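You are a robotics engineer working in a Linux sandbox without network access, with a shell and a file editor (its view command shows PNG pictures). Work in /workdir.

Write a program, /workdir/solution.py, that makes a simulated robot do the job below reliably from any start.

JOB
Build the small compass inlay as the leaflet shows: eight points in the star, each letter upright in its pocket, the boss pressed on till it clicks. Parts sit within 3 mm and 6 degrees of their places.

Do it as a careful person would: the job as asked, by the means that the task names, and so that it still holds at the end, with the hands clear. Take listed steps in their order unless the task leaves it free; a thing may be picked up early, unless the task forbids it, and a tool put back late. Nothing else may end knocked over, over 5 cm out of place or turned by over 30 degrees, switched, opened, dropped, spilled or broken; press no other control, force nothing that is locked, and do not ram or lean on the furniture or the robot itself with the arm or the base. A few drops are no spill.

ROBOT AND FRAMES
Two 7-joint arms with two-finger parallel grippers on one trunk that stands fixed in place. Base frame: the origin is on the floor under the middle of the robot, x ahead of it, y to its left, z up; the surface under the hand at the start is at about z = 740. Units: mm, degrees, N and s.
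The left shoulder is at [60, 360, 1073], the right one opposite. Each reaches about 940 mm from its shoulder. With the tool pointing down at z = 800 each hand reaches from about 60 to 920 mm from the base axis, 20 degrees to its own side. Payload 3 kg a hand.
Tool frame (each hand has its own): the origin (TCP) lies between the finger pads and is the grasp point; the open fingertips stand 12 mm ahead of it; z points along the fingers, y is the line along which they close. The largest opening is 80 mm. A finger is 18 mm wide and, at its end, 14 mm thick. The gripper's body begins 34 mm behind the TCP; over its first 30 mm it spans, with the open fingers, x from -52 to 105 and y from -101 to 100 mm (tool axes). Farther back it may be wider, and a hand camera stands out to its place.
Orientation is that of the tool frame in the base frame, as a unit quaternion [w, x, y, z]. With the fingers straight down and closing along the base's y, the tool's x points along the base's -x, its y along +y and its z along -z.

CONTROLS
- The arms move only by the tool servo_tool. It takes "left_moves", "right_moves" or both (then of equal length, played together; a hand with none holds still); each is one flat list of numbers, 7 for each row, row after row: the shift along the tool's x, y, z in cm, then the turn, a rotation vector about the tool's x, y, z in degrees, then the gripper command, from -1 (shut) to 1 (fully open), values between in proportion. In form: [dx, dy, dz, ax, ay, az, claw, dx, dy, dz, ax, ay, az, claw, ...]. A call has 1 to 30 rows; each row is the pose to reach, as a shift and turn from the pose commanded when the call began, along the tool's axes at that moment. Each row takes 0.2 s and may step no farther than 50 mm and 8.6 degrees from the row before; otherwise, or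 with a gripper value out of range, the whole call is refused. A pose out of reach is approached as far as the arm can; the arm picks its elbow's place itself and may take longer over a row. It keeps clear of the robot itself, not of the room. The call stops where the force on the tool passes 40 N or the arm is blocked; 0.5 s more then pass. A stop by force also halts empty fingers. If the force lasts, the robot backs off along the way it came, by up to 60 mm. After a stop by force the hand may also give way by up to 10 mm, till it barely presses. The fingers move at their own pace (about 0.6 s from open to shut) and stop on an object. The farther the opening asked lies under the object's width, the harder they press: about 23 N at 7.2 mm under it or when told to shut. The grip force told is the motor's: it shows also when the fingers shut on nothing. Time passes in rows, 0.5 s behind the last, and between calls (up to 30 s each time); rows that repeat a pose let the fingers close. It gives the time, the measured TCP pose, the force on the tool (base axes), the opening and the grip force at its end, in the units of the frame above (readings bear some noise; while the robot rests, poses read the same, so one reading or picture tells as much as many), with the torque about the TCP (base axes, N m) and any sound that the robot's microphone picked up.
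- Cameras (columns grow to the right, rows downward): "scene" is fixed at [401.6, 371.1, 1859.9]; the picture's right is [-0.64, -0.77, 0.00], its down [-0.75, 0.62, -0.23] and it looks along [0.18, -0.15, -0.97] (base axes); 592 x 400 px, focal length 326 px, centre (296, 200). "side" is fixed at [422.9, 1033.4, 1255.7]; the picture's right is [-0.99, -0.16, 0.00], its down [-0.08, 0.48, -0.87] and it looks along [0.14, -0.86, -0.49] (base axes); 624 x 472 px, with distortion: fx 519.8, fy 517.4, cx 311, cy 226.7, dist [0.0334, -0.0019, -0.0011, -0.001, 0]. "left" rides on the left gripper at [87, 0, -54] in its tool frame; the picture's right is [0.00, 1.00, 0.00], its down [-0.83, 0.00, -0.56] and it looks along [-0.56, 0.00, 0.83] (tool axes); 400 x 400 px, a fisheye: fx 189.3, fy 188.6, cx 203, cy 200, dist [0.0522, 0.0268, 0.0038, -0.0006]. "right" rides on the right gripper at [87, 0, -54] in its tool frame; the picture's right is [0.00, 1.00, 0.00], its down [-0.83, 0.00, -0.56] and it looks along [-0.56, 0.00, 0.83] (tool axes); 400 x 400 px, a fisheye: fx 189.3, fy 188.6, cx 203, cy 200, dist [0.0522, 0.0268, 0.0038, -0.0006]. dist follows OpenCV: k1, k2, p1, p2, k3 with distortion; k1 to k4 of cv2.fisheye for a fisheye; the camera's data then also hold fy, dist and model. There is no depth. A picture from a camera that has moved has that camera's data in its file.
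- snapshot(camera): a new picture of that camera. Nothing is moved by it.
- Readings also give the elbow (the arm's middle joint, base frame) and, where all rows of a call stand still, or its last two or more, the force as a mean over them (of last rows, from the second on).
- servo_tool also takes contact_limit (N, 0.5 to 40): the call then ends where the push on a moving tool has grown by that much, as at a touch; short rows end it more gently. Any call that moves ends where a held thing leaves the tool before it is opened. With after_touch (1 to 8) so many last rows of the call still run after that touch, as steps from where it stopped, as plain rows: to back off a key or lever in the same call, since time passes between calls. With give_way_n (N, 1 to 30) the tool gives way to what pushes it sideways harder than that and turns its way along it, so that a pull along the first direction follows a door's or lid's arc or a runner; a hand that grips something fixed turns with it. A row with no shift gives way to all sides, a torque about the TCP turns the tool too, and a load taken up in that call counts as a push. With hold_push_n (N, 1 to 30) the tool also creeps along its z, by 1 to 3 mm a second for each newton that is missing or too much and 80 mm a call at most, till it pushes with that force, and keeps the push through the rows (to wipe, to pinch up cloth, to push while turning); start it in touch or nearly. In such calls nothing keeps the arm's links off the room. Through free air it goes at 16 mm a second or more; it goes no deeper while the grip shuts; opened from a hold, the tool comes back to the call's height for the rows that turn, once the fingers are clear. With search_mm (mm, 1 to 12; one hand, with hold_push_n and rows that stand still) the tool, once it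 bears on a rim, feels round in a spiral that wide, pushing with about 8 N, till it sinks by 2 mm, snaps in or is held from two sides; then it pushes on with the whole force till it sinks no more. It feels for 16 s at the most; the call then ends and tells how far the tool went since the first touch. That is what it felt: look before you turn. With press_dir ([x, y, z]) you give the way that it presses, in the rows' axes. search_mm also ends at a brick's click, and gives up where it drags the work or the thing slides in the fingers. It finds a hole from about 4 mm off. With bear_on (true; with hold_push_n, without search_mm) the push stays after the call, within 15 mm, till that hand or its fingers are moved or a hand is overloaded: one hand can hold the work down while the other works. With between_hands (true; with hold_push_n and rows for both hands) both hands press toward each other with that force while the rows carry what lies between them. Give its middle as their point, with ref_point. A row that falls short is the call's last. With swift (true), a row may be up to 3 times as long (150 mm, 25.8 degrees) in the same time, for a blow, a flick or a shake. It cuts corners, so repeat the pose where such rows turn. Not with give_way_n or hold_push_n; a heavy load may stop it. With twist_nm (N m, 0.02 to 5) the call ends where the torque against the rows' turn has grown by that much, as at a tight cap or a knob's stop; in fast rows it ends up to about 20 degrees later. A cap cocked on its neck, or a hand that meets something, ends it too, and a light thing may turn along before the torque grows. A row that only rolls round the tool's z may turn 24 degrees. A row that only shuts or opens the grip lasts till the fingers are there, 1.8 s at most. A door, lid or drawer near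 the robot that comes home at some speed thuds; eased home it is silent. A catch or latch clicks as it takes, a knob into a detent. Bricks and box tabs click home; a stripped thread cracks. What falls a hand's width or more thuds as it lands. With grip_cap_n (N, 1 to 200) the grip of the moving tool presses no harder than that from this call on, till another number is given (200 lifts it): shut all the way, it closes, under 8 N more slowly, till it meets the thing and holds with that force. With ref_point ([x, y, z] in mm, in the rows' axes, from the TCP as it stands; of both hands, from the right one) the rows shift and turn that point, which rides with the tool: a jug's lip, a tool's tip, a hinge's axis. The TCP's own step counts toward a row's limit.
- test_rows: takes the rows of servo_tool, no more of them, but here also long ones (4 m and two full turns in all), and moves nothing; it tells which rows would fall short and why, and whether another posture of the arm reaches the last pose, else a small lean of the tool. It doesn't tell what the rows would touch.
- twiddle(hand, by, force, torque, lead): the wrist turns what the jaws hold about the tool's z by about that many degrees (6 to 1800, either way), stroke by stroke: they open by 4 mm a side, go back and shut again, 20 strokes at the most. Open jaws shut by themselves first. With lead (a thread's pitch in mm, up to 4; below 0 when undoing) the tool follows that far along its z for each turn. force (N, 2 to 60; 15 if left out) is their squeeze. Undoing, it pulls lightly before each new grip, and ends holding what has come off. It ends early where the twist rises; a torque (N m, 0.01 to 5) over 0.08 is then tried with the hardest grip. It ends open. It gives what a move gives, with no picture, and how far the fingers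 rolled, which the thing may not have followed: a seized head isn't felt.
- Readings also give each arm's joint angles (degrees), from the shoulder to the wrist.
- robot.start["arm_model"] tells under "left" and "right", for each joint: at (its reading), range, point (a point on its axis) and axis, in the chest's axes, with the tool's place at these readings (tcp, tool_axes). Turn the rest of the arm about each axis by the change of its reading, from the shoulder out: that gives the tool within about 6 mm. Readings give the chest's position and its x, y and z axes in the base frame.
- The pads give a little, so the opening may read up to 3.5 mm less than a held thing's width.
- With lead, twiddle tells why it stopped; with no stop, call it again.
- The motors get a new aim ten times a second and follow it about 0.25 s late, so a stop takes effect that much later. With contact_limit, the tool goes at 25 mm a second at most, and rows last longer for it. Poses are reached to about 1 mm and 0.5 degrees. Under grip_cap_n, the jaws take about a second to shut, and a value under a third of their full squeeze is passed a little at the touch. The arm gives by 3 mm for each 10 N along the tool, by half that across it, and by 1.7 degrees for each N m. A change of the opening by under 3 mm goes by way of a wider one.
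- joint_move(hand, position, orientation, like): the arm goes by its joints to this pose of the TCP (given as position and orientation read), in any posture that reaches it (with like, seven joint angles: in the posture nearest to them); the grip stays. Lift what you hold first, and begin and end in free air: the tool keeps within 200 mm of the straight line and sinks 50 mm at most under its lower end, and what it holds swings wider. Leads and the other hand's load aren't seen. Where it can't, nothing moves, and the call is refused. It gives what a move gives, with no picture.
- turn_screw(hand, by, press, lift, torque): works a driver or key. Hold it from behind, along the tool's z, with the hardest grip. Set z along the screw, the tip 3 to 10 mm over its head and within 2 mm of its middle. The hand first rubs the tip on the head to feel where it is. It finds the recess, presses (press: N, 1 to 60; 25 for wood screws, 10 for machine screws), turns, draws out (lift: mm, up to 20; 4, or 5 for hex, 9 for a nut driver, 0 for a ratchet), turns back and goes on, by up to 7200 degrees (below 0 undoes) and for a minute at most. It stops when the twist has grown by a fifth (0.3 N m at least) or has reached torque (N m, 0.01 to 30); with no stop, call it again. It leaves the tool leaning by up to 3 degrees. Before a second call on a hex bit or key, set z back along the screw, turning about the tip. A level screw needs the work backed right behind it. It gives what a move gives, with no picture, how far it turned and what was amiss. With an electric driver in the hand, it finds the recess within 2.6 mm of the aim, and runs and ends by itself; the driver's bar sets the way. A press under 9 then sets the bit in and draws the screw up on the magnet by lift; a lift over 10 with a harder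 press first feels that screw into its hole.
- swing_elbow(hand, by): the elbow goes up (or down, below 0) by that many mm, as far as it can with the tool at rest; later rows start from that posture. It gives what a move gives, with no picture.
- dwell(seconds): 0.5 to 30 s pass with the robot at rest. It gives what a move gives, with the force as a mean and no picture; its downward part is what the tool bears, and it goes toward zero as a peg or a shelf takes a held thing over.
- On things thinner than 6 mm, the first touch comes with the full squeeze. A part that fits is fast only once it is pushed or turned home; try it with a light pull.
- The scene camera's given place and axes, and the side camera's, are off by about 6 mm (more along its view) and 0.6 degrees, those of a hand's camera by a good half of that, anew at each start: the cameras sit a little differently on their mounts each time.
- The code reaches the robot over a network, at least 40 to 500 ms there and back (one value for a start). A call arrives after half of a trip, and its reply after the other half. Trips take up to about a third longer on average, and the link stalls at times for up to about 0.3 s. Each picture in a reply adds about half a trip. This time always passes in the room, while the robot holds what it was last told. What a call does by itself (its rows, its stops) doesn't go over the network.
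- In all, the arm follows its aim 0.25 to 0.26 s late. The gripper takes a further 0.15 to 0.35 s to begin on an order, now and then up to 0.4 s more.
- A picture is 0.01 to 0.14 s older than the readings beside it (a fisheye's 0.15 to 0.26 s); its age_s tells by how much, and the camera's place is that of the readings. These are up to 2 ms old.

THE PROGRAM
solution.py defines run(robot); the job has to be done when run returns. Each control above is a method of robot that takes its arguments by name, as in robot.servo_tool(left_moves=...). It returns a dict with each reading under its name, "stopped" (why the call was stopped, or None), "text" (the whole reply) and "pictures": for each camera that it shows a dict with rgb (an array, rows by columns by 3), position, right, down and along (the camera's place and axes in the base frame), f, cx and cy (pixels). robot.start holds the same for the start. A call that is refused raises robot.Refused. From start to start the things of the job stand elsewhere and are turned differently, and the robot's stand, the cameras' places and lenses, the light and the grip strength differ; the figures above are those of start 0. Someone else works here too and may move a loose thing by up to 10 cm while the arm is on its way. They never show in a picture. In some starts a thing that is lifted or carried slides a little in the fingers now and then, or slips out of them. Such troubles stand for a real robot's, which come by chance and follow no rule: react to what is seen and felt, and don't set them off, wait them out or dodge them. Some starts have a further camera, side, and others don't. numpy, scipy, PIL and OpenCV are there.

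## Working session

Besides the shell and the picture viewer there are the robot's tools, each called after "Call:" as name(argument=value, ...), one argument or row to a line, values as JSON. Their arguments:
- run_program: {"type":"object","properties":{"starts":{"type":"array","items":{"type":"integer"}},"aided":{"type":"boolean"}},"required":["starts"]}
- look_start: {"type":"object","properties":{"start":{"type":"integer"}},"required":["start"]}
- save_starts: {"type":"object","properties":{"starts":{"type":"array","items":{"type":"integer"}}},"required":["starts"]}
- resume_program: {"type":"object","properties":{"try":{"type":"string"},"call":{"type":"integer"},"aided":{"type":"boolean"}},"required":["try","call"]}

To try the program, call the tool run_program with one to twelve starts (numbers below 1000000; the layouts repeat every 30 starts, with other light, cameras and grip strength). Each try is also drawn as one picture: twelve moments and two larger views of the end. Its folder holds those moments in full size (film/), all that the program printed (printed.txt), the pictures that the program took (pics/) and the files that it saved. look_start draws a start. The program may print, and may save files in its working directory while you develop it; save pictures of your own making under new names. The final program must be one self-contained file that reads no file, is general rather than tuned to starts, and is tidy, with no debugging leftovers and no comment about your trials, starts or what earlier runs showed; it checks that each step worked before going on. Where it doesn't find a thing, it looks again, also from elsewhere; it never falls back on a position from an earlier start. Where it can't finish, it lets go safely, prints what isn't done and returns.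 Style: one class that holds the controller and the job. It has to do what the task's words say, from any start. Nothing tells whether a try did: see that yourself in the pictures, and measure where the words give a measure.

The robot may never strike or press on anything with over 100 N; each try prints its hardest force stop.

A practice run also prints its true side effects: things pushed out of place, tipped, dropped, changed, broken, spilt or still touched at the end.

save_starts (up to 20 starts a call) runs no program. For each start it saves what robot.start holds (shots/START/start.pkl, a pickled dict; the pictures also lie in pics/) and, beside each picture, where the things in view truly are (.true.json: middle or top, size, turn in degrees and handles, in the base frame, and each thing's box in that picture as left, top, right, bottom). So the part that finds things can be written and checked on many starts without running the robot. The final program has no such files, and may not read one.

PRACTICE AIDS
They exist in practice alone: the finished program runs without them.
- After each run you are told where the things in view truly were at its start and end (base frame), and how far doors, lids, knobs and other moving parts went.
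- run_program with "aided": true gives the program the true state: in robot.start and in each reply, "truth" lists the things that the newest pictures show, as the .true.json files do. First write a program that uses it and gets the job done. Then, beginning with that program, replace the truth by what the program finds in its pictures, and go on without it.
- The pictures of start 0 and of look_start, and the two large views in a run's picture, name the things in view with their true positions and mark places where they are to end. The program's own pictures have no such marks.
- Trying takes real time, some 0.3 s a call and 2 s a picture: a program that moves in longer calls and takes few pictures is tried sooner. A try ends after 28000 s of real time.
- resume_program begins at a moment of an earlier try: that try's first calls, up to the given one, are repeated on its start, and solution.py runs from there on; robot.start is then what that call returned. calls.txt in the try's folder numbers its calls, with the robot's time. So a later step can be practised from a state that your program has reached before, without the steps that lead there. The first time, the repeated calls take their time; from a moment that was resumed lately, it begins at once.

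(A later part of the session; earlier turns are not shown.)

View /workdir/runs/004_start5/film.png

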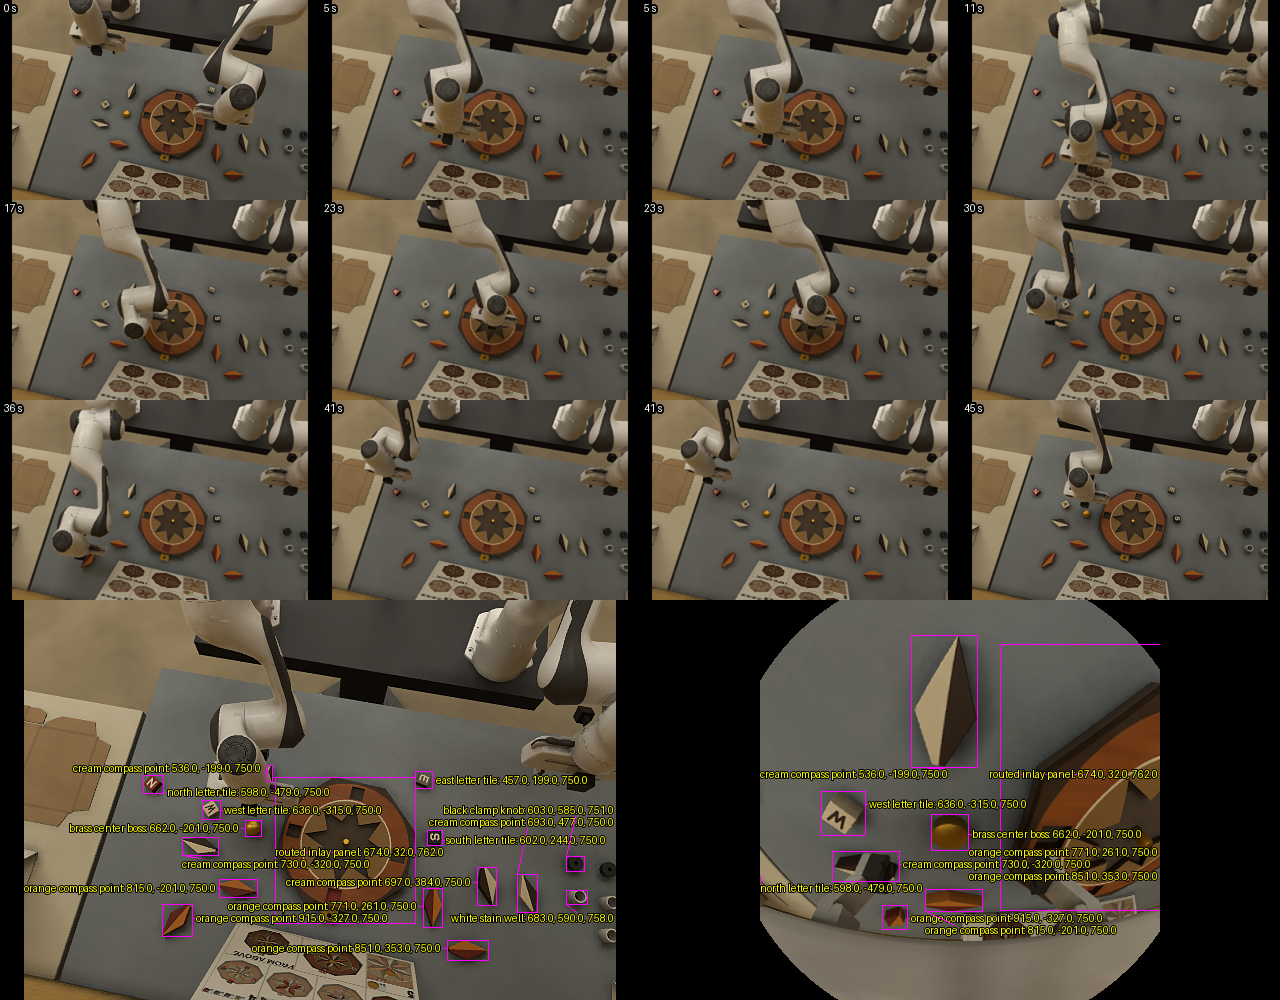

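```bash
cd /workdir; cat > mont.py <<'E'
import sys,cv2,numpy as np
def mont(files,out,cols=3,sc=1.6):
    ims=[]
    for f in files:
        im=cv2.imread(f) if isinstance(f,str) else f
        im=cv2.resize(im,None,fx=sc,fy=sc,interpolation=cv2.INTER_CUBIC)
        if isinstance(f,str): cv2.putText(im,f.split('/')[-1][:-4],(5,18),0,0.6,(0,255,0),1)
        ims.append(im)
    h=max(i.shape[0] for i in ims); w=max(i.shape[1] for i in ims)
    rows=(len(ims)+cols-1)//cols
    c=np.zeros((rows*h,cols*w,3),np.uint8)
    for k,i in enumerate(ims): c[k//cols*h:k//cols*h+i.shape[0],k%cols*w:k%cols*w+i.shape[1]]=i
    cv2.imwrite(out,c)
if __name__=='__main__':
    mont(sys.argv[4:],sys.argv[1],int(sys.argv[2]),float(sys.argv[3]))
E
P=runs/004_start5/pics; python3 mont.py v/a.png 3 1.6 $P/005_right.png $P/016_right.png $P/020_right.png $P/023_right.png $P/029_right.png $P/031_right.png
```

```text
(no output)
```

View /workdir/v/a.png

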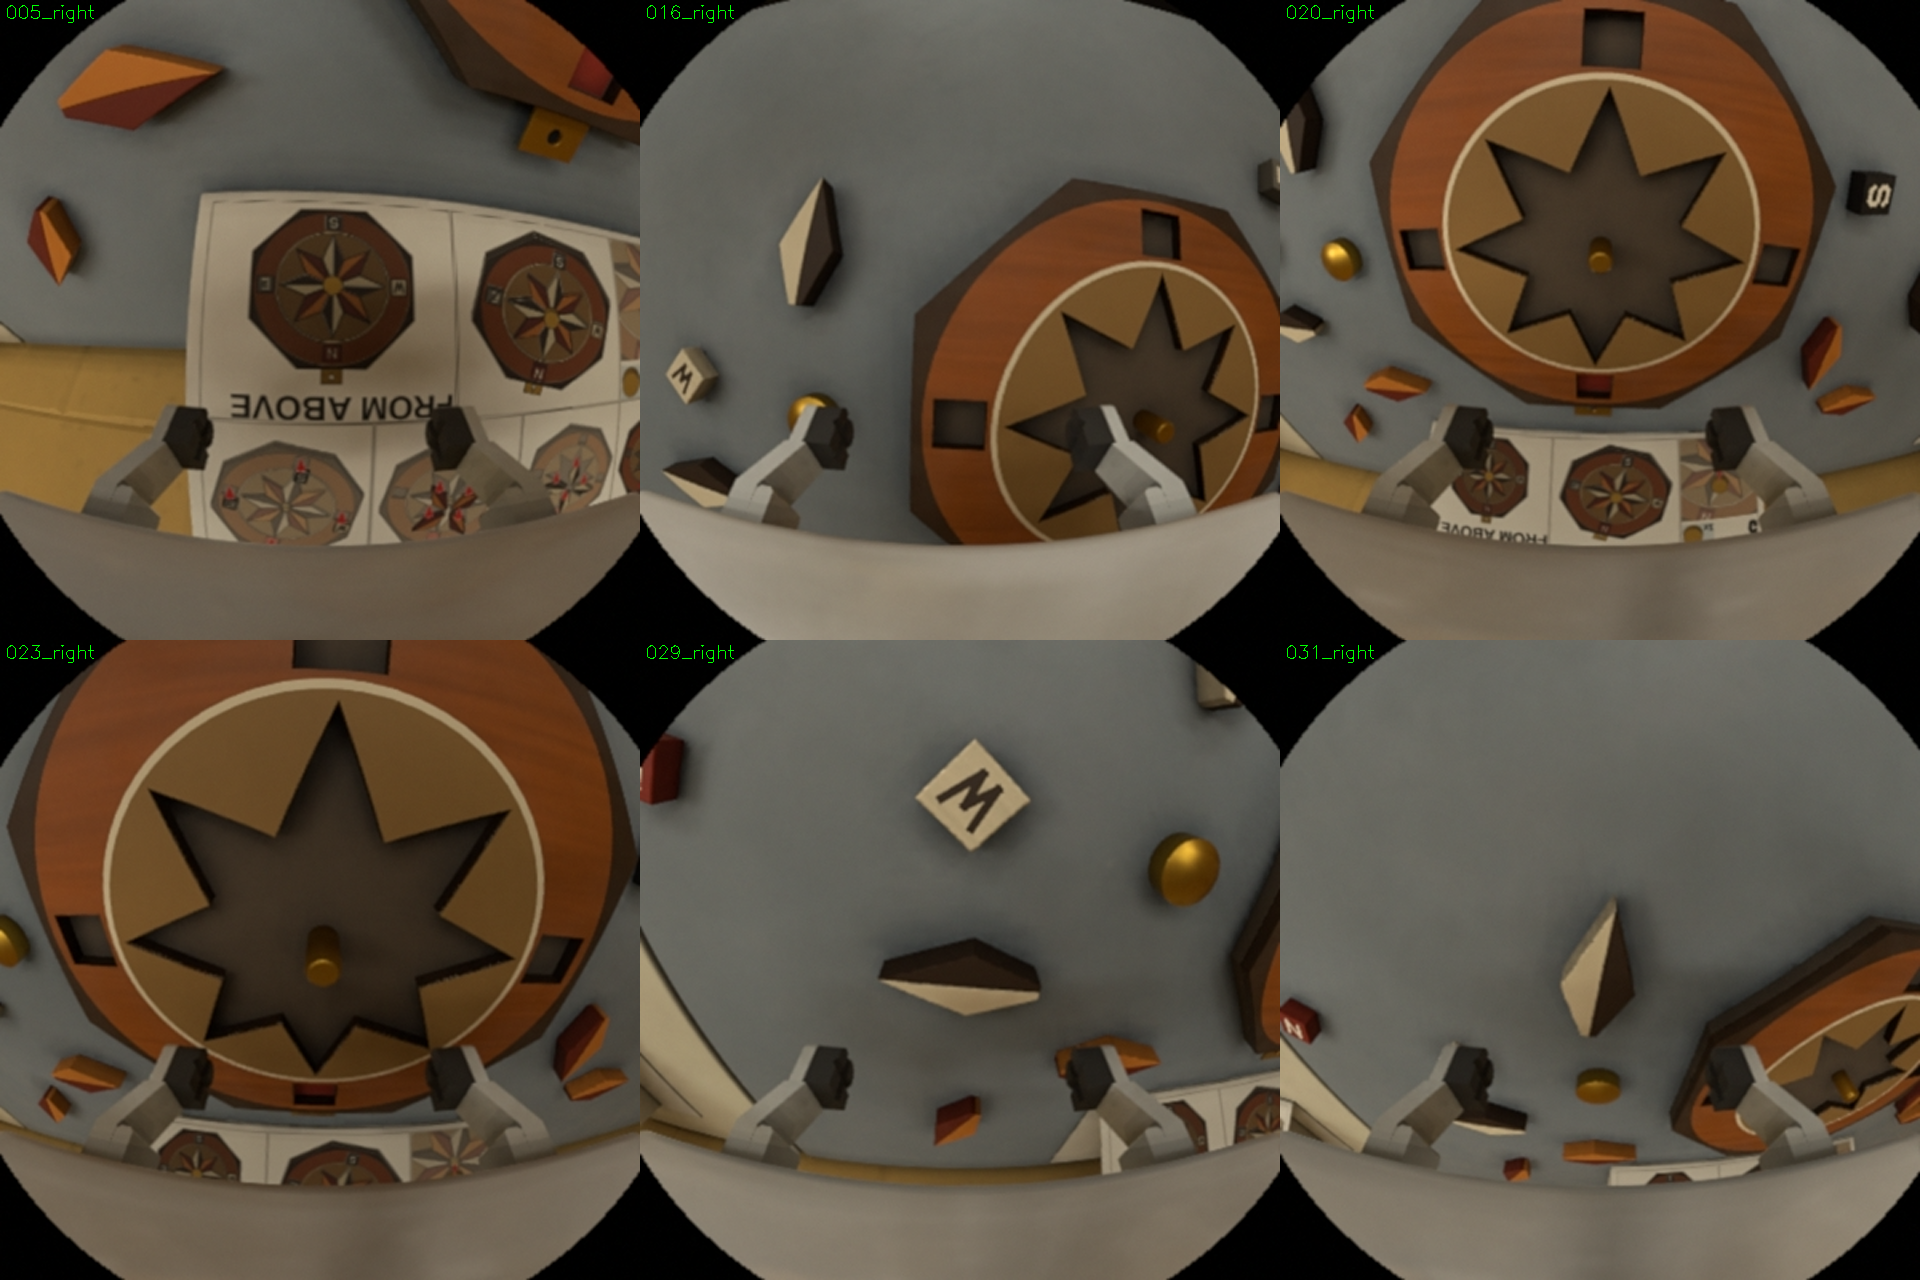

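```bash
cd /workdir; cat > vis.py <<'E'
import numpy as np, cv2, json
def load(f):
    d=json.load(open(f[:-4]+'.json'))
    for k in ('position','right','down','along','dist'):
        if k in d: d[k]=np.array(d[k],float)
    d['rgb']=cv2.imread(f)[:,:,::-1].copy(); return d
def project(c,P):
    A=np.array([c['right'],c['down'],c['along']])
    q=(P-c['position'])@A.T
    fy=c.get('fy',c['f'])
    if c.get('model')=='fisheye':
        r=np.hypot(q[...,0],q[...,1])+1e-9; t=np.arctan2(r,q[...,2]); k=c['dist']; t2=t*t
        s=t*(1+t2*(k[0]+t2*(k[1]+t2*(k[2]+t2*k[3]))))/r
        x,y=q[...,0]*s,q[...,1]*s
    else:
        x,y=q[...,0]/q[...,2],q[...,1]/q[...,2]
        if 'dist' in c:
            k1,k2,p1,p2,k3=c['dist']; r2=x*x+y*y; g=1+r2*(k1+r2*(k2+r2*k3))
            x,y=x*g+2*p1*x*y+p2*(r2+2*x*x),y*g+p1*(r2+2*y*y)+2*p2*x*y
    return np.stack([c['cx']+c['f']*x,c['cy']+fy*y],-1)
def plane(c,o,u,v,half,res,interp=cv2.INTER_CUBIC):
    g=np.arange(-half,half+1e-6,res); U,V=np.meshgrid(g,-g)
    P=np.array(o,float)+U[...,None]*np.array(u,float)+V[...,None]*np.array(v,float)
    p=project(c,P).astype(np.float32)
    return cv2.remap(c['rgb'],p[...,0],p[...,1],interp)
def top(c,x,y,z,yaw,half,res):
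    a=np.radians(yaw)
    return plane(c,[x,y,z],[np.cos(a),np.sin(a),0],[-np.sin(a),np.cos(a),0],half,res)
E
python3 - <<'E'
from vis import *
from mont import mont
P='runs/004_start5/pics/'
c=load(P+'005_right.png')
a=plane(c,[935,-115,795],[-0.035,-1,0],[0.58,-0.02,0.81],75,0.2)
a=np.clip(a*1.8,0,255).astype(np.uint8)
c=load(P+'007_right.png'); print(c['position'])
b=plane(c,[935,-35,795],[-0.035,-1,0],[0.58,-0.02,0.81],150,0.4)
b=np.clip(b*1.8,0,255).astype(np.uint8)
mont([a[:,:,::-1],b[:,:,::-1]],'v/a.png',2,1)
E
```

```text
[ 792.  -105.6  914.3]
```

View /workdir/v/a.png

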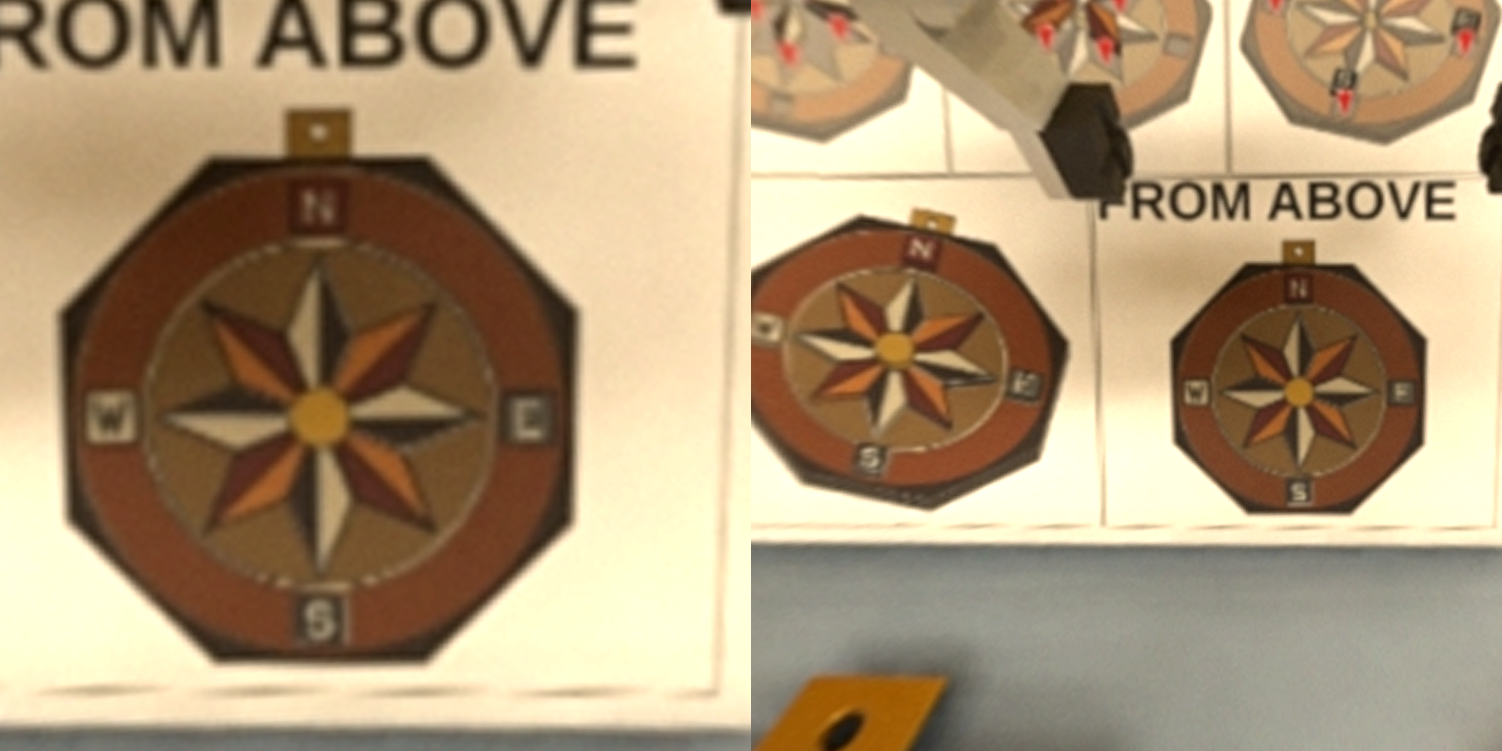

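```bash
cd /workdir; python3 - <<'E'
from vis import *
from mont import mont
P='runs/004_start5/pics/'
ims=[]
for n in ('020','023'):
    c=load(P+n+'_right.png'); print(c['position'],c['along'])
    a=top(c,660,32,764,-93,190,0.4)
    ims.append(np.clip(a*1.5,0,255).astype(np.uint8)[:,:,::-1])
mont(ims,'v/a.png',2,1)
ims=[]
for n,x,y,yaw in (('029',730,-320,174),('031',536,-199,80),('036',815,-201,1),('029',636,-315,-136),('041',636,-315,-136),('039',598,-479,-118),('043',536,-199,80),('043',662,-201,0)):
    c=load(P+n+'_right.png'); print(c['position'])
    a=top(c,x,y,760,yaw,60,0.25)
    a=np.clip(a*1.5,0,255).astype(np.uint8)[:,:,::-1].copy()
    for k in range(0,481,40):
        a[k,::4]=(0,255,0); a[::4,k]=(0,255,0)
    ims.append(a)
mont(ims,'v/b.png',4,1)
E
```

```text
[586.4  32.9 955.3] [ 0.5601 -0.0028 -0.8284]
[585.3  31.3 884.4] [ 0.5598 -0.0032 -0.8285]
[ 627.8 -319.9  885. ]
[ 435.6 -198.8  887.2]
[ 677.7 -189.7  888.6]
[ 627.8 -319.9  885. ]
[ 499.9 -305.8  890.9]
[ 462.3 -469.6  888. ]
[ 524.6 -190.3  889.5]
[ 524.6 -190.3  889.5]
```

View /workdir/v/a.png

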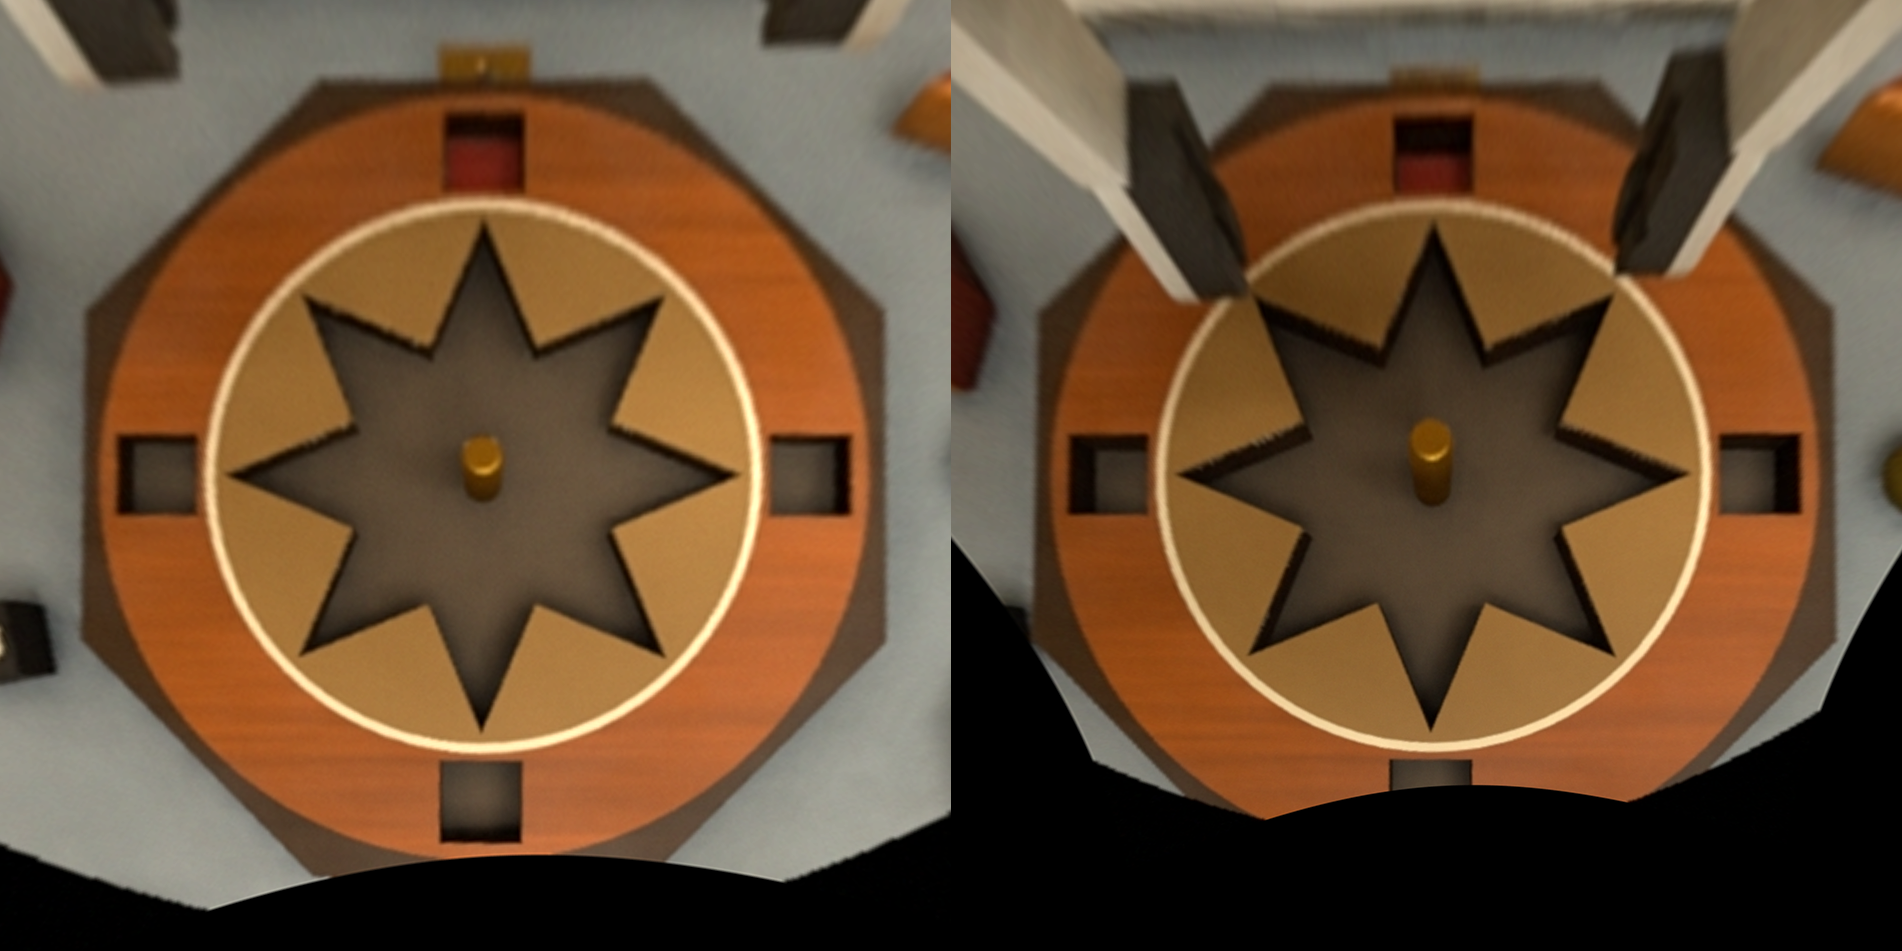

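View /workdir/v/b.png

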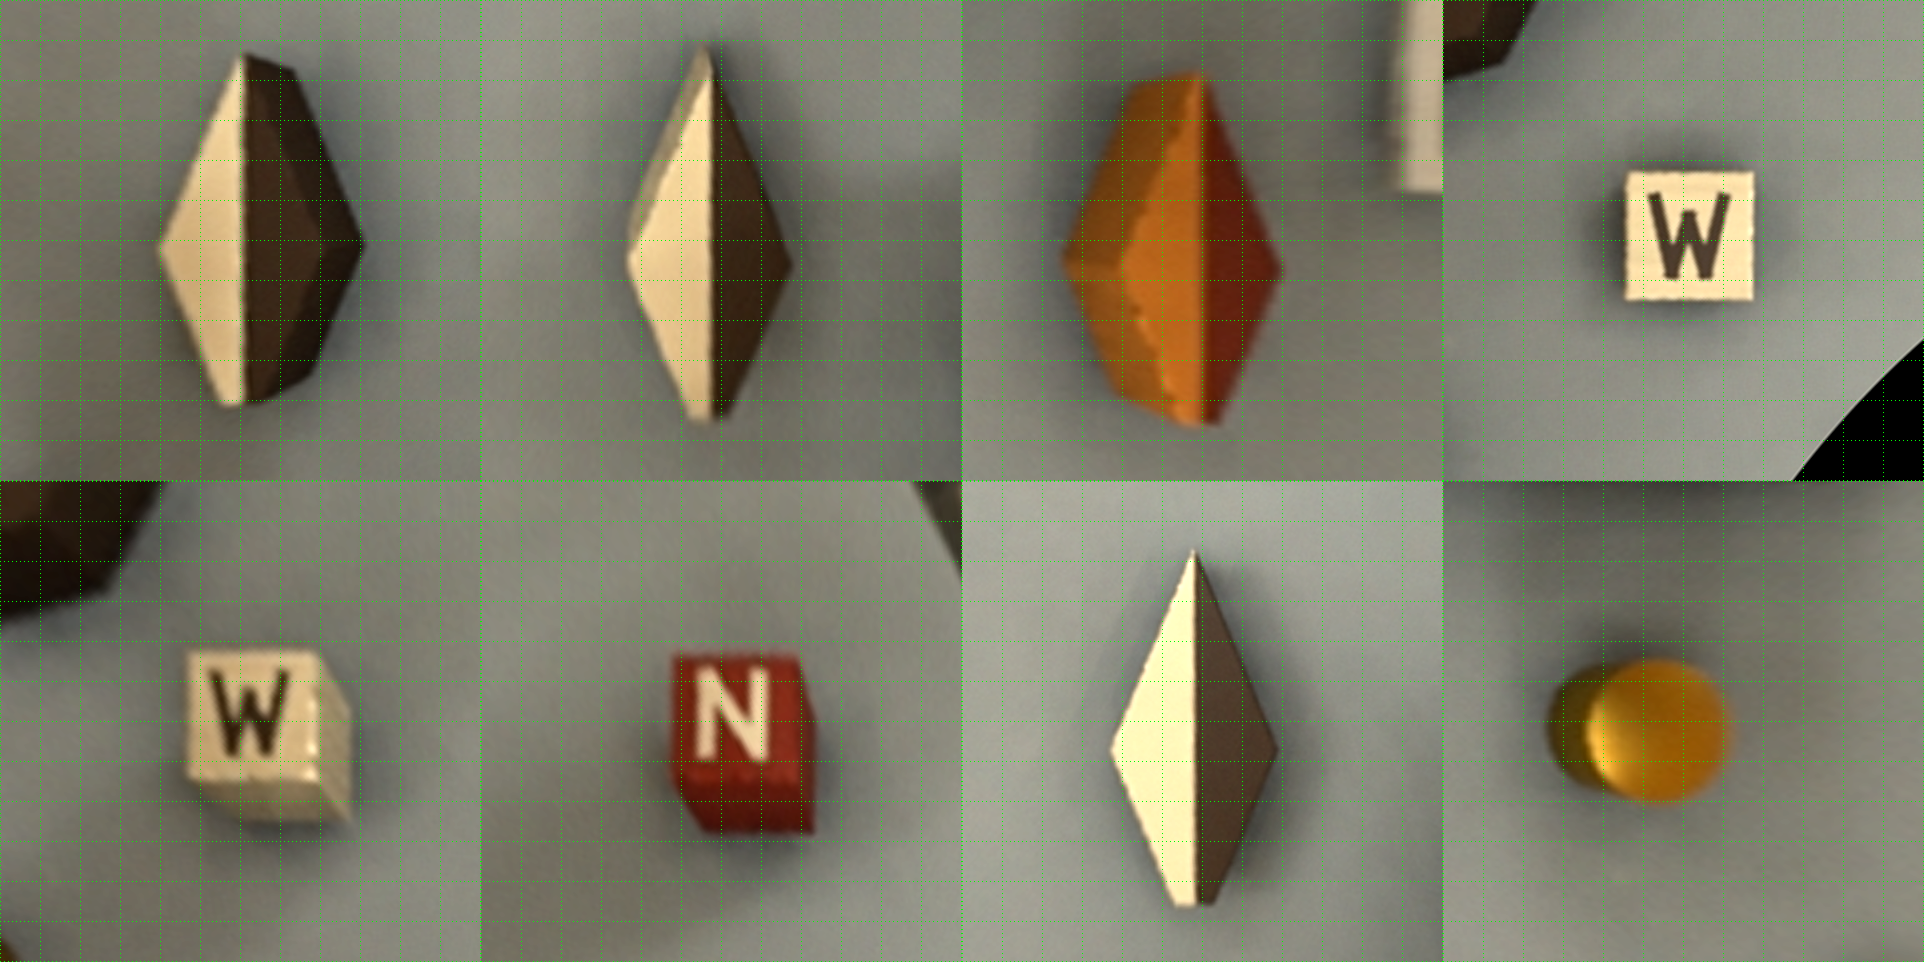

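```bash
cd /workdir; cat > truth.py <<'E'
import json,glob,numpy as np
def things(s):
    T={}
    for f in glob.glob(f'/workdir/shots/{s%30}/pics/*.true.json'):
        for t in json.load(open(f))['things']: T[(t['name'],tuple(t['centre']))]=t
    return list(T.values())
def kind(t):
    n=t['name']
    for k,v in (('cream','cream'),('orange','orange'),('north','N'),('east','E'),('south','S'),('west','W'),('boss','boss'),('panel','panel')):
        if k in n: return v
E
python3 - <<'E'
from truth import *
SH=np.array([[60,360],[60,-360]])
mind=[]
for s in range(30):
    T=things(s); p=[t for t in T if kind(t)=='panel'][0]
    a=np.radians(p['yaw']+90); n=np.array([np.cos(a),np.sin(a)]); c=np.array(p['centre'][:2])-14*n
    e=np.array([n[1],-n[0]])
    d=lambda q: np.linalg.norm(SH-q,axis=1).round().astype(int)
    out=[]
    P=[t for t in T if kind(t) not in (None,'panel')]
    for t in P:
        q=np.array(t['centre'][:2]); dd=d(q); k=dd.argmin()
        if dd[k]>800:
            v=q-SH[k]; rel=(t['yaw']+90-np.degrees(np.arctan2(v[1],v[0]))+90)%180-90
            out.append(f"{kind(t)}:{dd[k]}({rel:.0f})")
    C=np.array([t['centre'][:2] for t in P]); D=np.linalg.norm(C[:,None]-C,axis=2)+np.eye(13)*999
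    print(s,'N',d(c+130*n).min(),'E',d(c+130*e).min(),'W',d(c-130*e).min(),'ctr',d(c).min(),'Npt',d(c+51*n).min(),' '.join(out),'| gap',D.min().round(),'panel',np.linalg.norm(C-c,axis=1).min().round())
E
```

```text
0 N 714 E 655 W 554 ctr 592 Npt 640 S:806(-55) | gap 64.0 panel 233.0
1 N 850 E 705 W 683 ctr 732 Npt 778 cream:842(-21) cream:831(11) orange:823(6) | gap 95.0 panel 260.0
2 N 828 E 659 W 669 ctr 712 Npt 757  | gap 111.0 panel 225.0
3 N 820 E 737 W 661 ctr 698 Npt 746 cream:882(14) N:824(-47) boss:876(80) | gap 95.0 panel 256.0
4 N 802 E 730 W 648 ctr 678 Npt 727 orange:885(66) | gap 74.0 panel 247.0
5 N 803 E 649 W 638 ctr 683 Npt 730 orange:856(-30) | gap 93.0 panel 219.0
6 N 810 E 726 W 656 ctr 686 Npt 735 cream:849(-67) cream:810(-6) cream:812(-84) | gap 78.0 panel 217.0
7 N 834 E 761 W 680 ctr 710 Npt 758 cream:872(73) cream:812(-64) | gap 68.0 panel 234.0
8 N 786 E 717 W 630 ctr 662 Npt 711  | gap 79.0 panel 208.0
9 N 820 E 677 W 653 ctr 703 Npt 748  | gap 72.0 panel 246.0
10 N 795 E 702 W 627 ctr 678 Npt 724 orange:832(-76) W:856(1) | gap 106.0 panel 242.0
11 N 866 E 723 W 701 ctr 747 Npt 794 cream:835(42) orange:826(33) | gap 76.0 panel 223.0
12 N 833 E 663 W 667 ctr 717 Npt 762 W:829(70) | gap 92.0 panel 228.0
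13 N 790 E 719 W 635 ctr 666 Npt 714 N:809(77) | gap 84.0 panel 235.0
14 N 802 E 698 W 640 ctr 681 Npt 728 S:801(81) boss:846(73) | gap 86.0 panel 225.0
15 N 770 E 690 W 622 ctr 644 Npt 693 boss:852(-34) | gap 106.0 panel 218.0
16 N 853 E 739 W 690 ctr 733 Npt 780 orange:857(36) | gap 97.0 panel 214.0
17 N 799 E 671 W 637 ctr 679 Npt 725 boss:846(-53) | gap 83.0 panel 236.0
18 N 818 E 690 W 653 ctr 699 Npt 746 cream:819(35) boss:833(23) | gap 102.0 panel 213.0
19 N 583 E 751 W 524 ctr 634 Npt 611 cream:825(9) W:856(-43) | gap 94.0 panel 228.0
20 N 810 E 636 W 666 ctr 698 Npt 742  | gap 64.0 panel 232.0
21 N 853 E 708 W 690 ctr 733 Npt 780 orange:845(55) orange:852(-64) | gap 103.0 panel 232.0
22 N 762 E 683 W 613 ctr 636 Npt 685 cream:859(-86) W:871(4) boss:803(-12) | gap 68.0 panel 235.0
23 N 820 E 677 W 653 ctr 703 Npt 748  | gap 77.0 panel 259.0
24 N 807 E 671 W 641 ctr 690 Npt 735 cream:816(3) cream:874(-23) | gap 66.0 panel 229.0
25 N 756 E 619 W 587 ctr 640 Npt 685  | gap 107.0 panel 211.0
26 N 746 E 648 W 585 ctr 624 Npt 671 cream:868(-31) cream:842(-54) cream:819(62) orange:845(-78) | gap 101.0 panel 212.0
27 N 820 E 677 W 653 ctr 703 Npt 748  | gap 82.0 panel 212.0
28 N 788 E 715 W 627 ctr 667 Npt 714 boss:855(-67) | gap 113.0 panel 257.0
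29 N 811 E 634 W 646 ctr 693 Npt 739 boss:821(70) | gap 88.0 panel 232.0
```

```bash
cd /workdir; cat > base.py <<'E'
import numpy as np, cv2, pickle, json
from scipy.spatial.transform import Rotation as Rot
np.set_printoptions(suppress=True, precision=2, linewidth=200)
DOWN = np.diag([-1.0, 1.0, -1.0])
CAM_P = np.array([87.0, 0, -54.0])
def rz(a): return Rot.from_euler('z', a, degrees=True).as_matrix()
def ry(a): return Rot.from_euler('y', a, degrees=True).as_matrix()
def rx(a): return Rot.from_euler('x', a, degrees=True).as_matrix()
class Base:
    def __init__(s, robot):
        s.robot = robot; s.last = robot.start
        s.claw = {'left': 1.0, 'right': 1.0}; s.log = []
    def pose(s, h):
        w, x, y, z = s.last[h + '_orientation']
        return np.array(s.last[h + '_position'], float), Rot.from_quat([x, y, z, w]).as_matrix()
    def move(s, h, p, R, step=45.0, turn=8.0, claw=None, hold=0, **kw):
        if claw is not None: s.claw[h] = claw
        p = np.array(p, float)
        while True:
            p0, R0 = s.pose(h)
            d = R0.T @ (p - p0); rv = Rot.from_matrix(R0.T @ R).as_rotvec(degrees=True)
            n = max(1, int(np.ceil(max(np.linalg.norm(d) / step, np.linalg.norm(rv) / turn))))
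            f = [min(k / n, 1) for k in range(1, n + 1 + hold)][:30]
            rows = [float(v) for k in f for v in (*(d * k / 10), *(rv * k), s.claw[h])]
            s.last = s.robot.servo_tool(**{h + '_moves': rows}, **kw)
            s.goal = (p, R)
            if s.last['stopped']:
                print('STOP', s.last['stopped']); return False
            if f[-1] == 1: return True
    def err(s, h):
        p, R = s.pose(h); q, Q = s.goal
        return np.round(p - q, 2), np.round(Rot.from_matrix(R @ Q.T).as_rotvec(degrees=True), 2)
    def snap(s, c, tag=''):
        r = s.robot.snapshot(camera=c); p = r['pictures'][c]
        s.log.append((tag, c, p, {k: v for k, v in s.last.items() if k not in ('pictures', 'text')}))
        return p
    def save(s): pickle.dump(s.log, open('log.pkl', 'wb'))
E
cat > ex2.py <<'E'
def run(robot):
    b = Base(robot); h = 'right'
    b.move('left', [480, 450, 1030], DOWN)
    C = np.array([660, 32, 764.0])
    for yaw, lean, z, back in [(0,0,900,-10),(0,0,850,0),(0,-15,880,0),(30,0,880,-20),(60,0,880,-20),(90,0,880,-20),(120,0,880,-20),(90,0,880,-20),(45,15,860,-20),(0,0,930,-60),(-45,0,880,-20),(-90,0,880,-20),(-90,0,830,-20),(-135,0,880,-20),(-170,0,880,-20),(-170,20,850,-20),(-90,0,960,-40),(0,0,900,-10)]:
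        R = rz(yaw) @ ry(lean) @ DOWN
        p = C - rz(yaw) @ [back, 0, 0]; p[2] = z
        b.move(h, p, R, hold=1); print(yaw, lean, b.err(h), b.last['right_joint angles'], b.last.get("right joints allow a turn about the tool's z of"), b.last['right_force']); b.snap(h, 'cal')
    print('small steps')
    p = np.array([660, 32, 830.0])
    for k in range(3):
        b.move(h, p, DOWN); print(b.err(h), b.last['right_orientation'])
    b.snap(h, 'step')
    for d in ([.3,0,0],[.6,0,0],[.9,0,0],[.6,0,0],[.3,0,0],[0,0,0],[0,.5,0],[0,1,0],[0,.5,0],[0,0,0],[0,0,.5],[0,0,0]):
        b.move(h, p + d, DOWN); print(d, b.err(h), b.last['right_force'], b.last['clock']); b.snap(h, 'step')
    print('touch')
    b.move(h, p, DOWN, claw=-1, hold=3); print(b.last['text']); b.snap(h, 'shut')
    for q in ([660, -3, 790], [660 + 85, 32 - 92, 800], [480, -60, 780]):
        b.move(h, [q[0], q[1], 830], DOWN); b.move(h, q, DOWN, hold=2); print(b.last['right_force'])
        b.move(h, np.array(q) - [0, 0, 45], DOWN, step=1.5, contact_limit=3); print(b.last['right_position'], b.last['right_force'], b.last['clock'])
        b.last = robot.dwell(seconds=1); print(b.last['right_position'], b.last['right_force'])
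        for k in range(3):
            b.move(h, b.pose(h)[0] - [0, 0, 1], DOWN, hold=3); print(b.last['right_position'], b.last['right_force'])
        b.move(h, [q[0], q[1], 830], DOWN)
    b.move(h, [480, -300, 1000], DOWN)
    b.move('left', [350, 560, 1000], rz(20) @ DOWN); b.snap('side', 'hand'); b.snap('scene', 'hand')
    b.move('left', [380, 480, 900], rz(-20) @ DOWN); b.snap('side', 'hand')
    b.save()
E
cat base.py ex2.py > solution.py
```

```text
(no output)
```

Call:
run_program(
  starts=[5],
)

```text
start 5: the program ran to its end; ended at 110 s after 97 calls; force stops 0; side effects: none; picture: runs/005_start5/film.png
truly, at the start (base frame, mm): routed inlay panel middle [674.0, 32.0, 762.0], turned -93.0 degrees; cream compass point middle [693.0, 477.0, 750.0], turned 111.0 degrees; cream compass point middle [730.0, -320.0, 750.0], turned 174.0 degrees; cream compass point middle [536.0, -199.0, 750.0], turned 80.0 degrees; cream compass point middle [697.0, 384.0, 750.0], turned -72.0 degrees; orange compass point middle [915.0, -327.0, 750.0], turned -118.0 degrees; orange compass point middle [851.0, 353.0, 750.0], turned 9.0 degrees; orange compass point middle [815.0, -201.0, 750.0], turned 1.0 degrees; orange compass point middle [771.0, 261.0, 750.0], turned -85.0 degrees; north letter tile middle [598.0, -479.0, 750.0], turned -118.0 degrees; east letter tile middle [457.0, 199.0, 750.0], turned -13.0 degrees; south letter tile middle [602.0, 244.0, 750.0], turned -171.0 degrees; west letter tile middle [636.0, -315.0, 750.0], turned -136.0 degrees; brass center boss middle [662.0, -201.0, 750.0], turned -117.0 degrees; leaflet middle [991.0, 22.0, 873.0], turned -92.0 degrees
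truly, at the end (base frame, mm): routed inlay panel middle [674.0, 32.0, 762.0], turned -93.0 degrees; cream compass point middle [693.0, 477.0, 750.0], turned 111.0 degrees; cream compass point middle [730.0, -320.0, 750.0], turned 174.0 degrees; cream compass point middle [536.0, -199.0, 750.0], turned 80.0 degrees; cream compass point middle [697.0, 384.0, 750.0], turned -72.0 degrees; orange compass point middle [915.0, -327.0, 750.0], turned -118.0 degrees; orange compass point middle [851.0, 353.0, 750.0], turned 9.0 degrees; orange compass point middle [815.0, -201.0, 750.0], turned 1.0 degrees; orange compass point middle [771.0, 261.0, 750.0], turned -85.0 degrees; north letter tile middle [598.0, -479.0, 750.0], turned -118.0 degrees; east letter tile middle [457.0, 199.0, 750.0], turned -13.0 degrees; south letter tile middle [602.0, 244.0, 750.0], turned -171.0 degrees; west letter tile middle [636.0, -315.0, 750.0], turned -136.0 degrees; brass center boss middle [662.0, -201.0, 750.0], turned -117.0 degrees; black clamp knob middle [603.0, 585.0, 751.0], turned 90.0 degrees; black clamp knob middle [603.0, 665.0, 751.0], turned 90.0 degrees
.8, -0.3,  0.5]), array([ 0.34, -0.23, -0.46])) [-0.5, 0.8, -1.0] 49.9
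[0, 1, 0] (array([-0.4, -0.7, -0.9]), array([-0.34,  0.23,  0.11])) [0.3, -0.8, 0.2] 51.0
[0, 0.5, 0] (array([-0.5,  0.4,  0.4]), array([-0.23, -0.34,  0.  ])) [-0.4, 0.3, 0.4] 52.1
[0, 0, 0] (array([-0.8,  0.4, -0.7]), array([0.23, 0.34, 0.11])) [-0.1, 0.1, -0.2] 53.2
[0, 0, 0.5] (array([-0.1, -1.1,  0.1]), array([ 0.34, -0.23,  0.  ])) [-0.4, -0.6, 0.4] 54.3
[0, 0, 0] (array([0.5, 0.6, 0.2]), array([-0.34,  0.23,  0.  ])) [-0.5, 0.8, 0.4] 55.4
touch
clock: 57.1
left_position: [478.9, 451.5, 1031.3]
left_orientation: [0.0, 0.0, 1.0, 0.0]
left_force: [-0.5, 0.4, 0.4]
left_mean force: [-0.06, -0.11, -0.2]
left_torque: [0.02, -0.01, -0.01]
left_width: 80.0
left_finger_force: 0.1
left_joint angles: [-3.3, -17.9, -8.8, 143.9, -3.3, 53.8, -9.7]
left_elbow: [38.3, 370.7, 1398.9]
right_position: [659.4, 30.9, 830.2]
right_orientation: [0.001, 0.0, 1.0, 0.003]
right_force: [-0.2, 0.0, 0.3]
right_mean force: [0.07, -0.35, -0.35]
right_torque: [0.02, 0.01, 0.01]
right_width: 0.0
right_finger_force: 26.5
right_joint angles: [80.1, 82.7, -77.7, 80.4, 80.8, 79.1, 1.3]
right_elbow: [192.5, -62.3, 1096.0]
right joints allow a turn about the tool's z of: [110.0, -210.0]
chest position: [0.2, -0.1, 1072.8]
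chest axes: [[1.0, 0.0, 0.0], [0.0, 1.0, 0.0], [0.0, 0.0, 1.0]]
[0.5, 0.4, -0.4]
STOP stopped in row 16 (right hand): the force on the tool changed by as much as was asked; the commanded pose now lies on the row's line, as far along as the tool got
[658.4, -2.9, 767.4] [0.1, -0.2, 0.4] 63.6
[658.5, -3.0, 767.4] [0.0, 0.3, -0.2]
[659.1, -2.4, 767.5] [-1.9, 0.7, 1.9]
[659.1, -2.4, 767.5] [-2.1, -2.7, 6.9]
[659.1, -2.4, 767.5] [-2.6, -2.5, 7.3]
[0.1, 0.4, -0.1]
STOP stopped in row 16 (right hand): the force on the tool changed by as much as was asked; the commanded pose now lies on the row's line, as far along as the tool got
[745.6, -60.1, 777.5] [0.1, -0.1, 0.1] 78.7
[745.7, -60.0, 777.5] [-0.5, 0.3, -0.8]
[744.9, -60.3, 777.6] [1.6, 0.1, 3.2]
[745.0, -60.3, 777.6] [-1.5, -1.1, 4.5]
[745.0, -60.3, 777.6] [-2.7, -1.7, 6.7]
[0.8, 0.4, 0.1]
STOP stopped in row 24 (right hand): the force on the tool changed by as much as was asked; the commanded pose now lies on the row's line, as far along as the tool got
[481.9, -59.5, 752.4] [-0.3, 0.4, 0.5] 94.7
[481.9, -59.5, 752.4] [-0.1, 0.2, -0.7]
[481.3, -59.8, 752.3] [2.8, 0.1, 3.3]
[481.3, -59.8, 752.3] [-2.0, -0.5, 7.8]
[481.3, -59.8, 752.3] [-2.7, -3.1, 10.6]
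```

```bash
cd /workdir/runs/005_start5; head -36 printed.txt; ls; ls pics | grep side; cd /workdir; P=runs/005_start5/pics; python3 - <<'E'
import pickle,cv2
from mont import mont
L=pickle.load(open('runs/005_start5/log.pkl','rb'))
ims=[l[2]['rgb'][:,:,::-1] for l in L if l[0] in('shut',) or l[1]=='side']
mont(ims,'v/a.png',3,1.0)
E
```

```text
0 0 (array([ 2. ,  0.5, -0.5]), array([0., 0., 0.])) [23.0, 43.1, 12.8, 81.2, -10.4, 56.9, 38.1] [90.0, -270.0] [-0.4, 0.4, 0.0]
0 0 (array([-0.8,  1.6, -3.2]), array([0.  , 0.  , 0.11])) [23.7, 45.8, 12.0, 84.8, -11.2, 50.5, 39.3] [100.0, -270.0] [-0.5, -0.5, -0.4]
0 -15 (array([-0.5, -0.8,  1.1]), array([ 0.13,  0.05, -0.1 ])) [29.0, 37.1, 5.6, 97.5, -20.4, 34.4, 49.1] [110.0, -280.0] [0.2, -0.8, 0.4]
30 0 (array([-0.92, -2.  ,  2.1 ]), array([-0.25,  0.05,  0.02])) [20.4, 46.8, 17.2, 78.3, -15.0, 57.2, 10.6] [120.0, -230.0] [0.3, -0.2, 0.2]
60 0 (array([0.3 , 0.18, 1.6 ]), array([ 0.06, -0.1 ,  0.1 ])) [17.6, 47.8, 22.2, 78.4, -19.4, 57.4, -16.4] [150.0, -210.0] [0.0, 0.4, 0.5]
90 0 (array([ 0.1, -0.5, -1.1]), array([ 0.08, -0.24, -0.32])) [14.2, 47.7, 27.1, 80.9, -23.8, 56.8, -43.0] [190.0, -180.0] [0.2, -0.3, 0.2]
120 0 (array([-0.7 ,  0.58, -0.4 ]), array([-0.1 ,  0.06,  0.1 ])) [10.3, 47.6, 32.2, 83.6, -28.0, 57.1, -70.6] [220.0, -150.0] [-0.2, -0.2, 0.1]
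90 0 (array([-0.5,  0.3,  0.5]), array([ 0.  ,  0.16, -0.08])) [14.6, 47.7, 26.7, 80.5, -23.1, 57.4, -43.6] [190.0, -180.0] [-0.2, -0.4, -0.4]
45 15 (array([ 0.86,  0.06, -0.7 ]), array([-0.01,  0.06,  0.21])) [26.5, 63.0, 15.7, 49.6, -16.5, 83.9, -5.5] [130.0, -210.0] [0.0, -0.6, 0.0]
0 0 (array([ 0.3, -0.9, -0.4]), array([-0.11, -0.11, -0.34])) [22.6, 50.4, 13.0, 63.7, -11.0, 67.0, 35.7] [90.0, -260.0] [-0.1, -0.1, 0.5]
-45 0 (array([0.46, 0.74, 1.3 ]), array([0.19, 0.17, 0.23])) [27.3, 43.0, 5.5, 83.3, -4.5, 54.0, 78.8] [60.0, -310.0] [-0.1, -0.3, 0.1]
-90 0 (array([ 0.5, -0.7,  0.3]), array([0.  , 0.  , 0.08])) [37.0, 40.2, -6.4, 88.6, 5.3, 51.5, 118.7] [20.0, -360.0] [0.6, 0.4, 0.9]
-90 0 (array([-0.6,  0.7, -2.2]), array([ 0.,  0., -0.])) [42.4, 45.9, -12.7, 88.1, 12.4, 47.4, 114.9] [20.0, -360.0] [0.5, -0.5, -0.4]
-135 0 (array([  4.34,  -2.36, -15.6 ]), array([-0.02, -0.26, 15.  ])) [83.7, 84.2, -84.3, 85.6, 83.8, 84.5, 118.6] [0.0, -330.0] [-0.3, -0.8, -0.2]
-170 0 (array([  9.8 , -13.23, -15.8 ]), array([-0.1 , -0.25, 49.49])) [84.0, 88.6, -88.4, 85.5, 88.4, 88.3, 119.0] [0.0, -330.0] [0.4, -0.1, 0.4]
-170 20 (array([  9.9 , -13.23,  14.3 ]), array([-11.85,  16.71,  48.94])) [83.9, 88.5, -88.4, 85.5, 88.4, 88.3, 118.9] [0.0, -330.0] [0.1, -0.1, 0.6]
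-90 0 (array([-2.2, -2.6,  0.8]), array([0.16, 0.  , 0.16])) [82.4, 78.7, -91.4, 85.4, 79.0, 92.2, 86.5] [30.0, -300.0] [-0.4, 0.7, 1.0]
0 0 (array([ 0.6,  0.9, -1.7]), array([-0.34,  0.23,  0.11])) [78.3, 80.2, -83.4, 76.5, 78.6, 86.2, 2.7] [110.0, -210.0] [0.2, -0.3, -0.7]
small steps
(array([0.5, 1.7, 1.6]), array([ 0.34, -0.11,  0.11])) [0.001, -0.001, 1.0, 0.003]
(array([-0.3, -0.1, -0.8]), array([ 0.34, -0.23,  0.  ])) [0.002, 0.0, 1.0, 0.003]
(array([-0.2,  0.2,  0.2]), array([-0.34,  0.23,  0.  ])) [-0.002, 0.0, 1.0, -0.003]
[0.3, 0, 0] (array([0.5, 0.3, 0.1]), array([-0.34,  0.23,  0.  ])) [0.3, 0.7, -0.4] 43.1
[0.6, 0, 0] (array([ 0.2, -0.7,  0.1]), array([ 0.34, -0.23,  0.  ])) [0.1, -0.2, 0.0] 44.3
[0.9, 0, 0] (array([0.8, 0.2, 0. ]), array([ 0.23, -0.23,  0.  ])) [0.0, 0.6, 0.9] 45.4
[0.6, 0, 0] (array([-0.1,  0.4, -0.8]), array([-0.34,  0.34,  0.  ])) [-0.2, 1.3, -0.9] 46.5
[0.3, 0, 0] (array([ 0.7, -0.6,  0.3]), array([-0.23, -0.34,  0.  ])) [-0.4, -1.4, 0.7] 47.6
[0, 0, 0] (array([-0.6,  0.3,  0. ]), array([0.23, 0.34, 0.11])) [0.2, -1.1, 0.1] 48.7
[0, 0.5, 0] (array([ 0.8, -0.3,  0.5]), array([ 0.34, -0.23, -0.46])) [-0.5, 0.8, -1.0] 49.9
[0, 1, 0] (array([-0.4, -0.7, -0.9]), array([-0.34,  0.23,  0.11])) [0.3, -0.8, 0.2] 51.0
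[0, 0.5, 0] (array([-0.5,  0.4,  0.4]), array([-0.23, -0.34,  0.  ])) [-0.4, 0.3, 0.4] 52.1
[0, 0, 0] (array([-0.8,  0.4, -0.7]), array([0.23, 0.34, 0.11])) [-0.1, 0.1, -0.2] 53.2
[0, 0, 0.5] (array([-0.1, -1.1,  0.1]), array([ 0.34, -0.23,  0.  ])) [-0.4, -0.6, 0.4] 54.3
[0, 0, 0] (array([0.5, 0.6, 0.2]), array([-0.34,  0.23,  0.  ])) [-0.5, 0.8, 0.4] 55.4
touch
clock: 57.1
calls.txt
film
film.png
log.pkl
pics
printed.txt
solution.py
000_side.json
000_side.png
111_side.json
111_side.png
115_side.json
115_side.png
```

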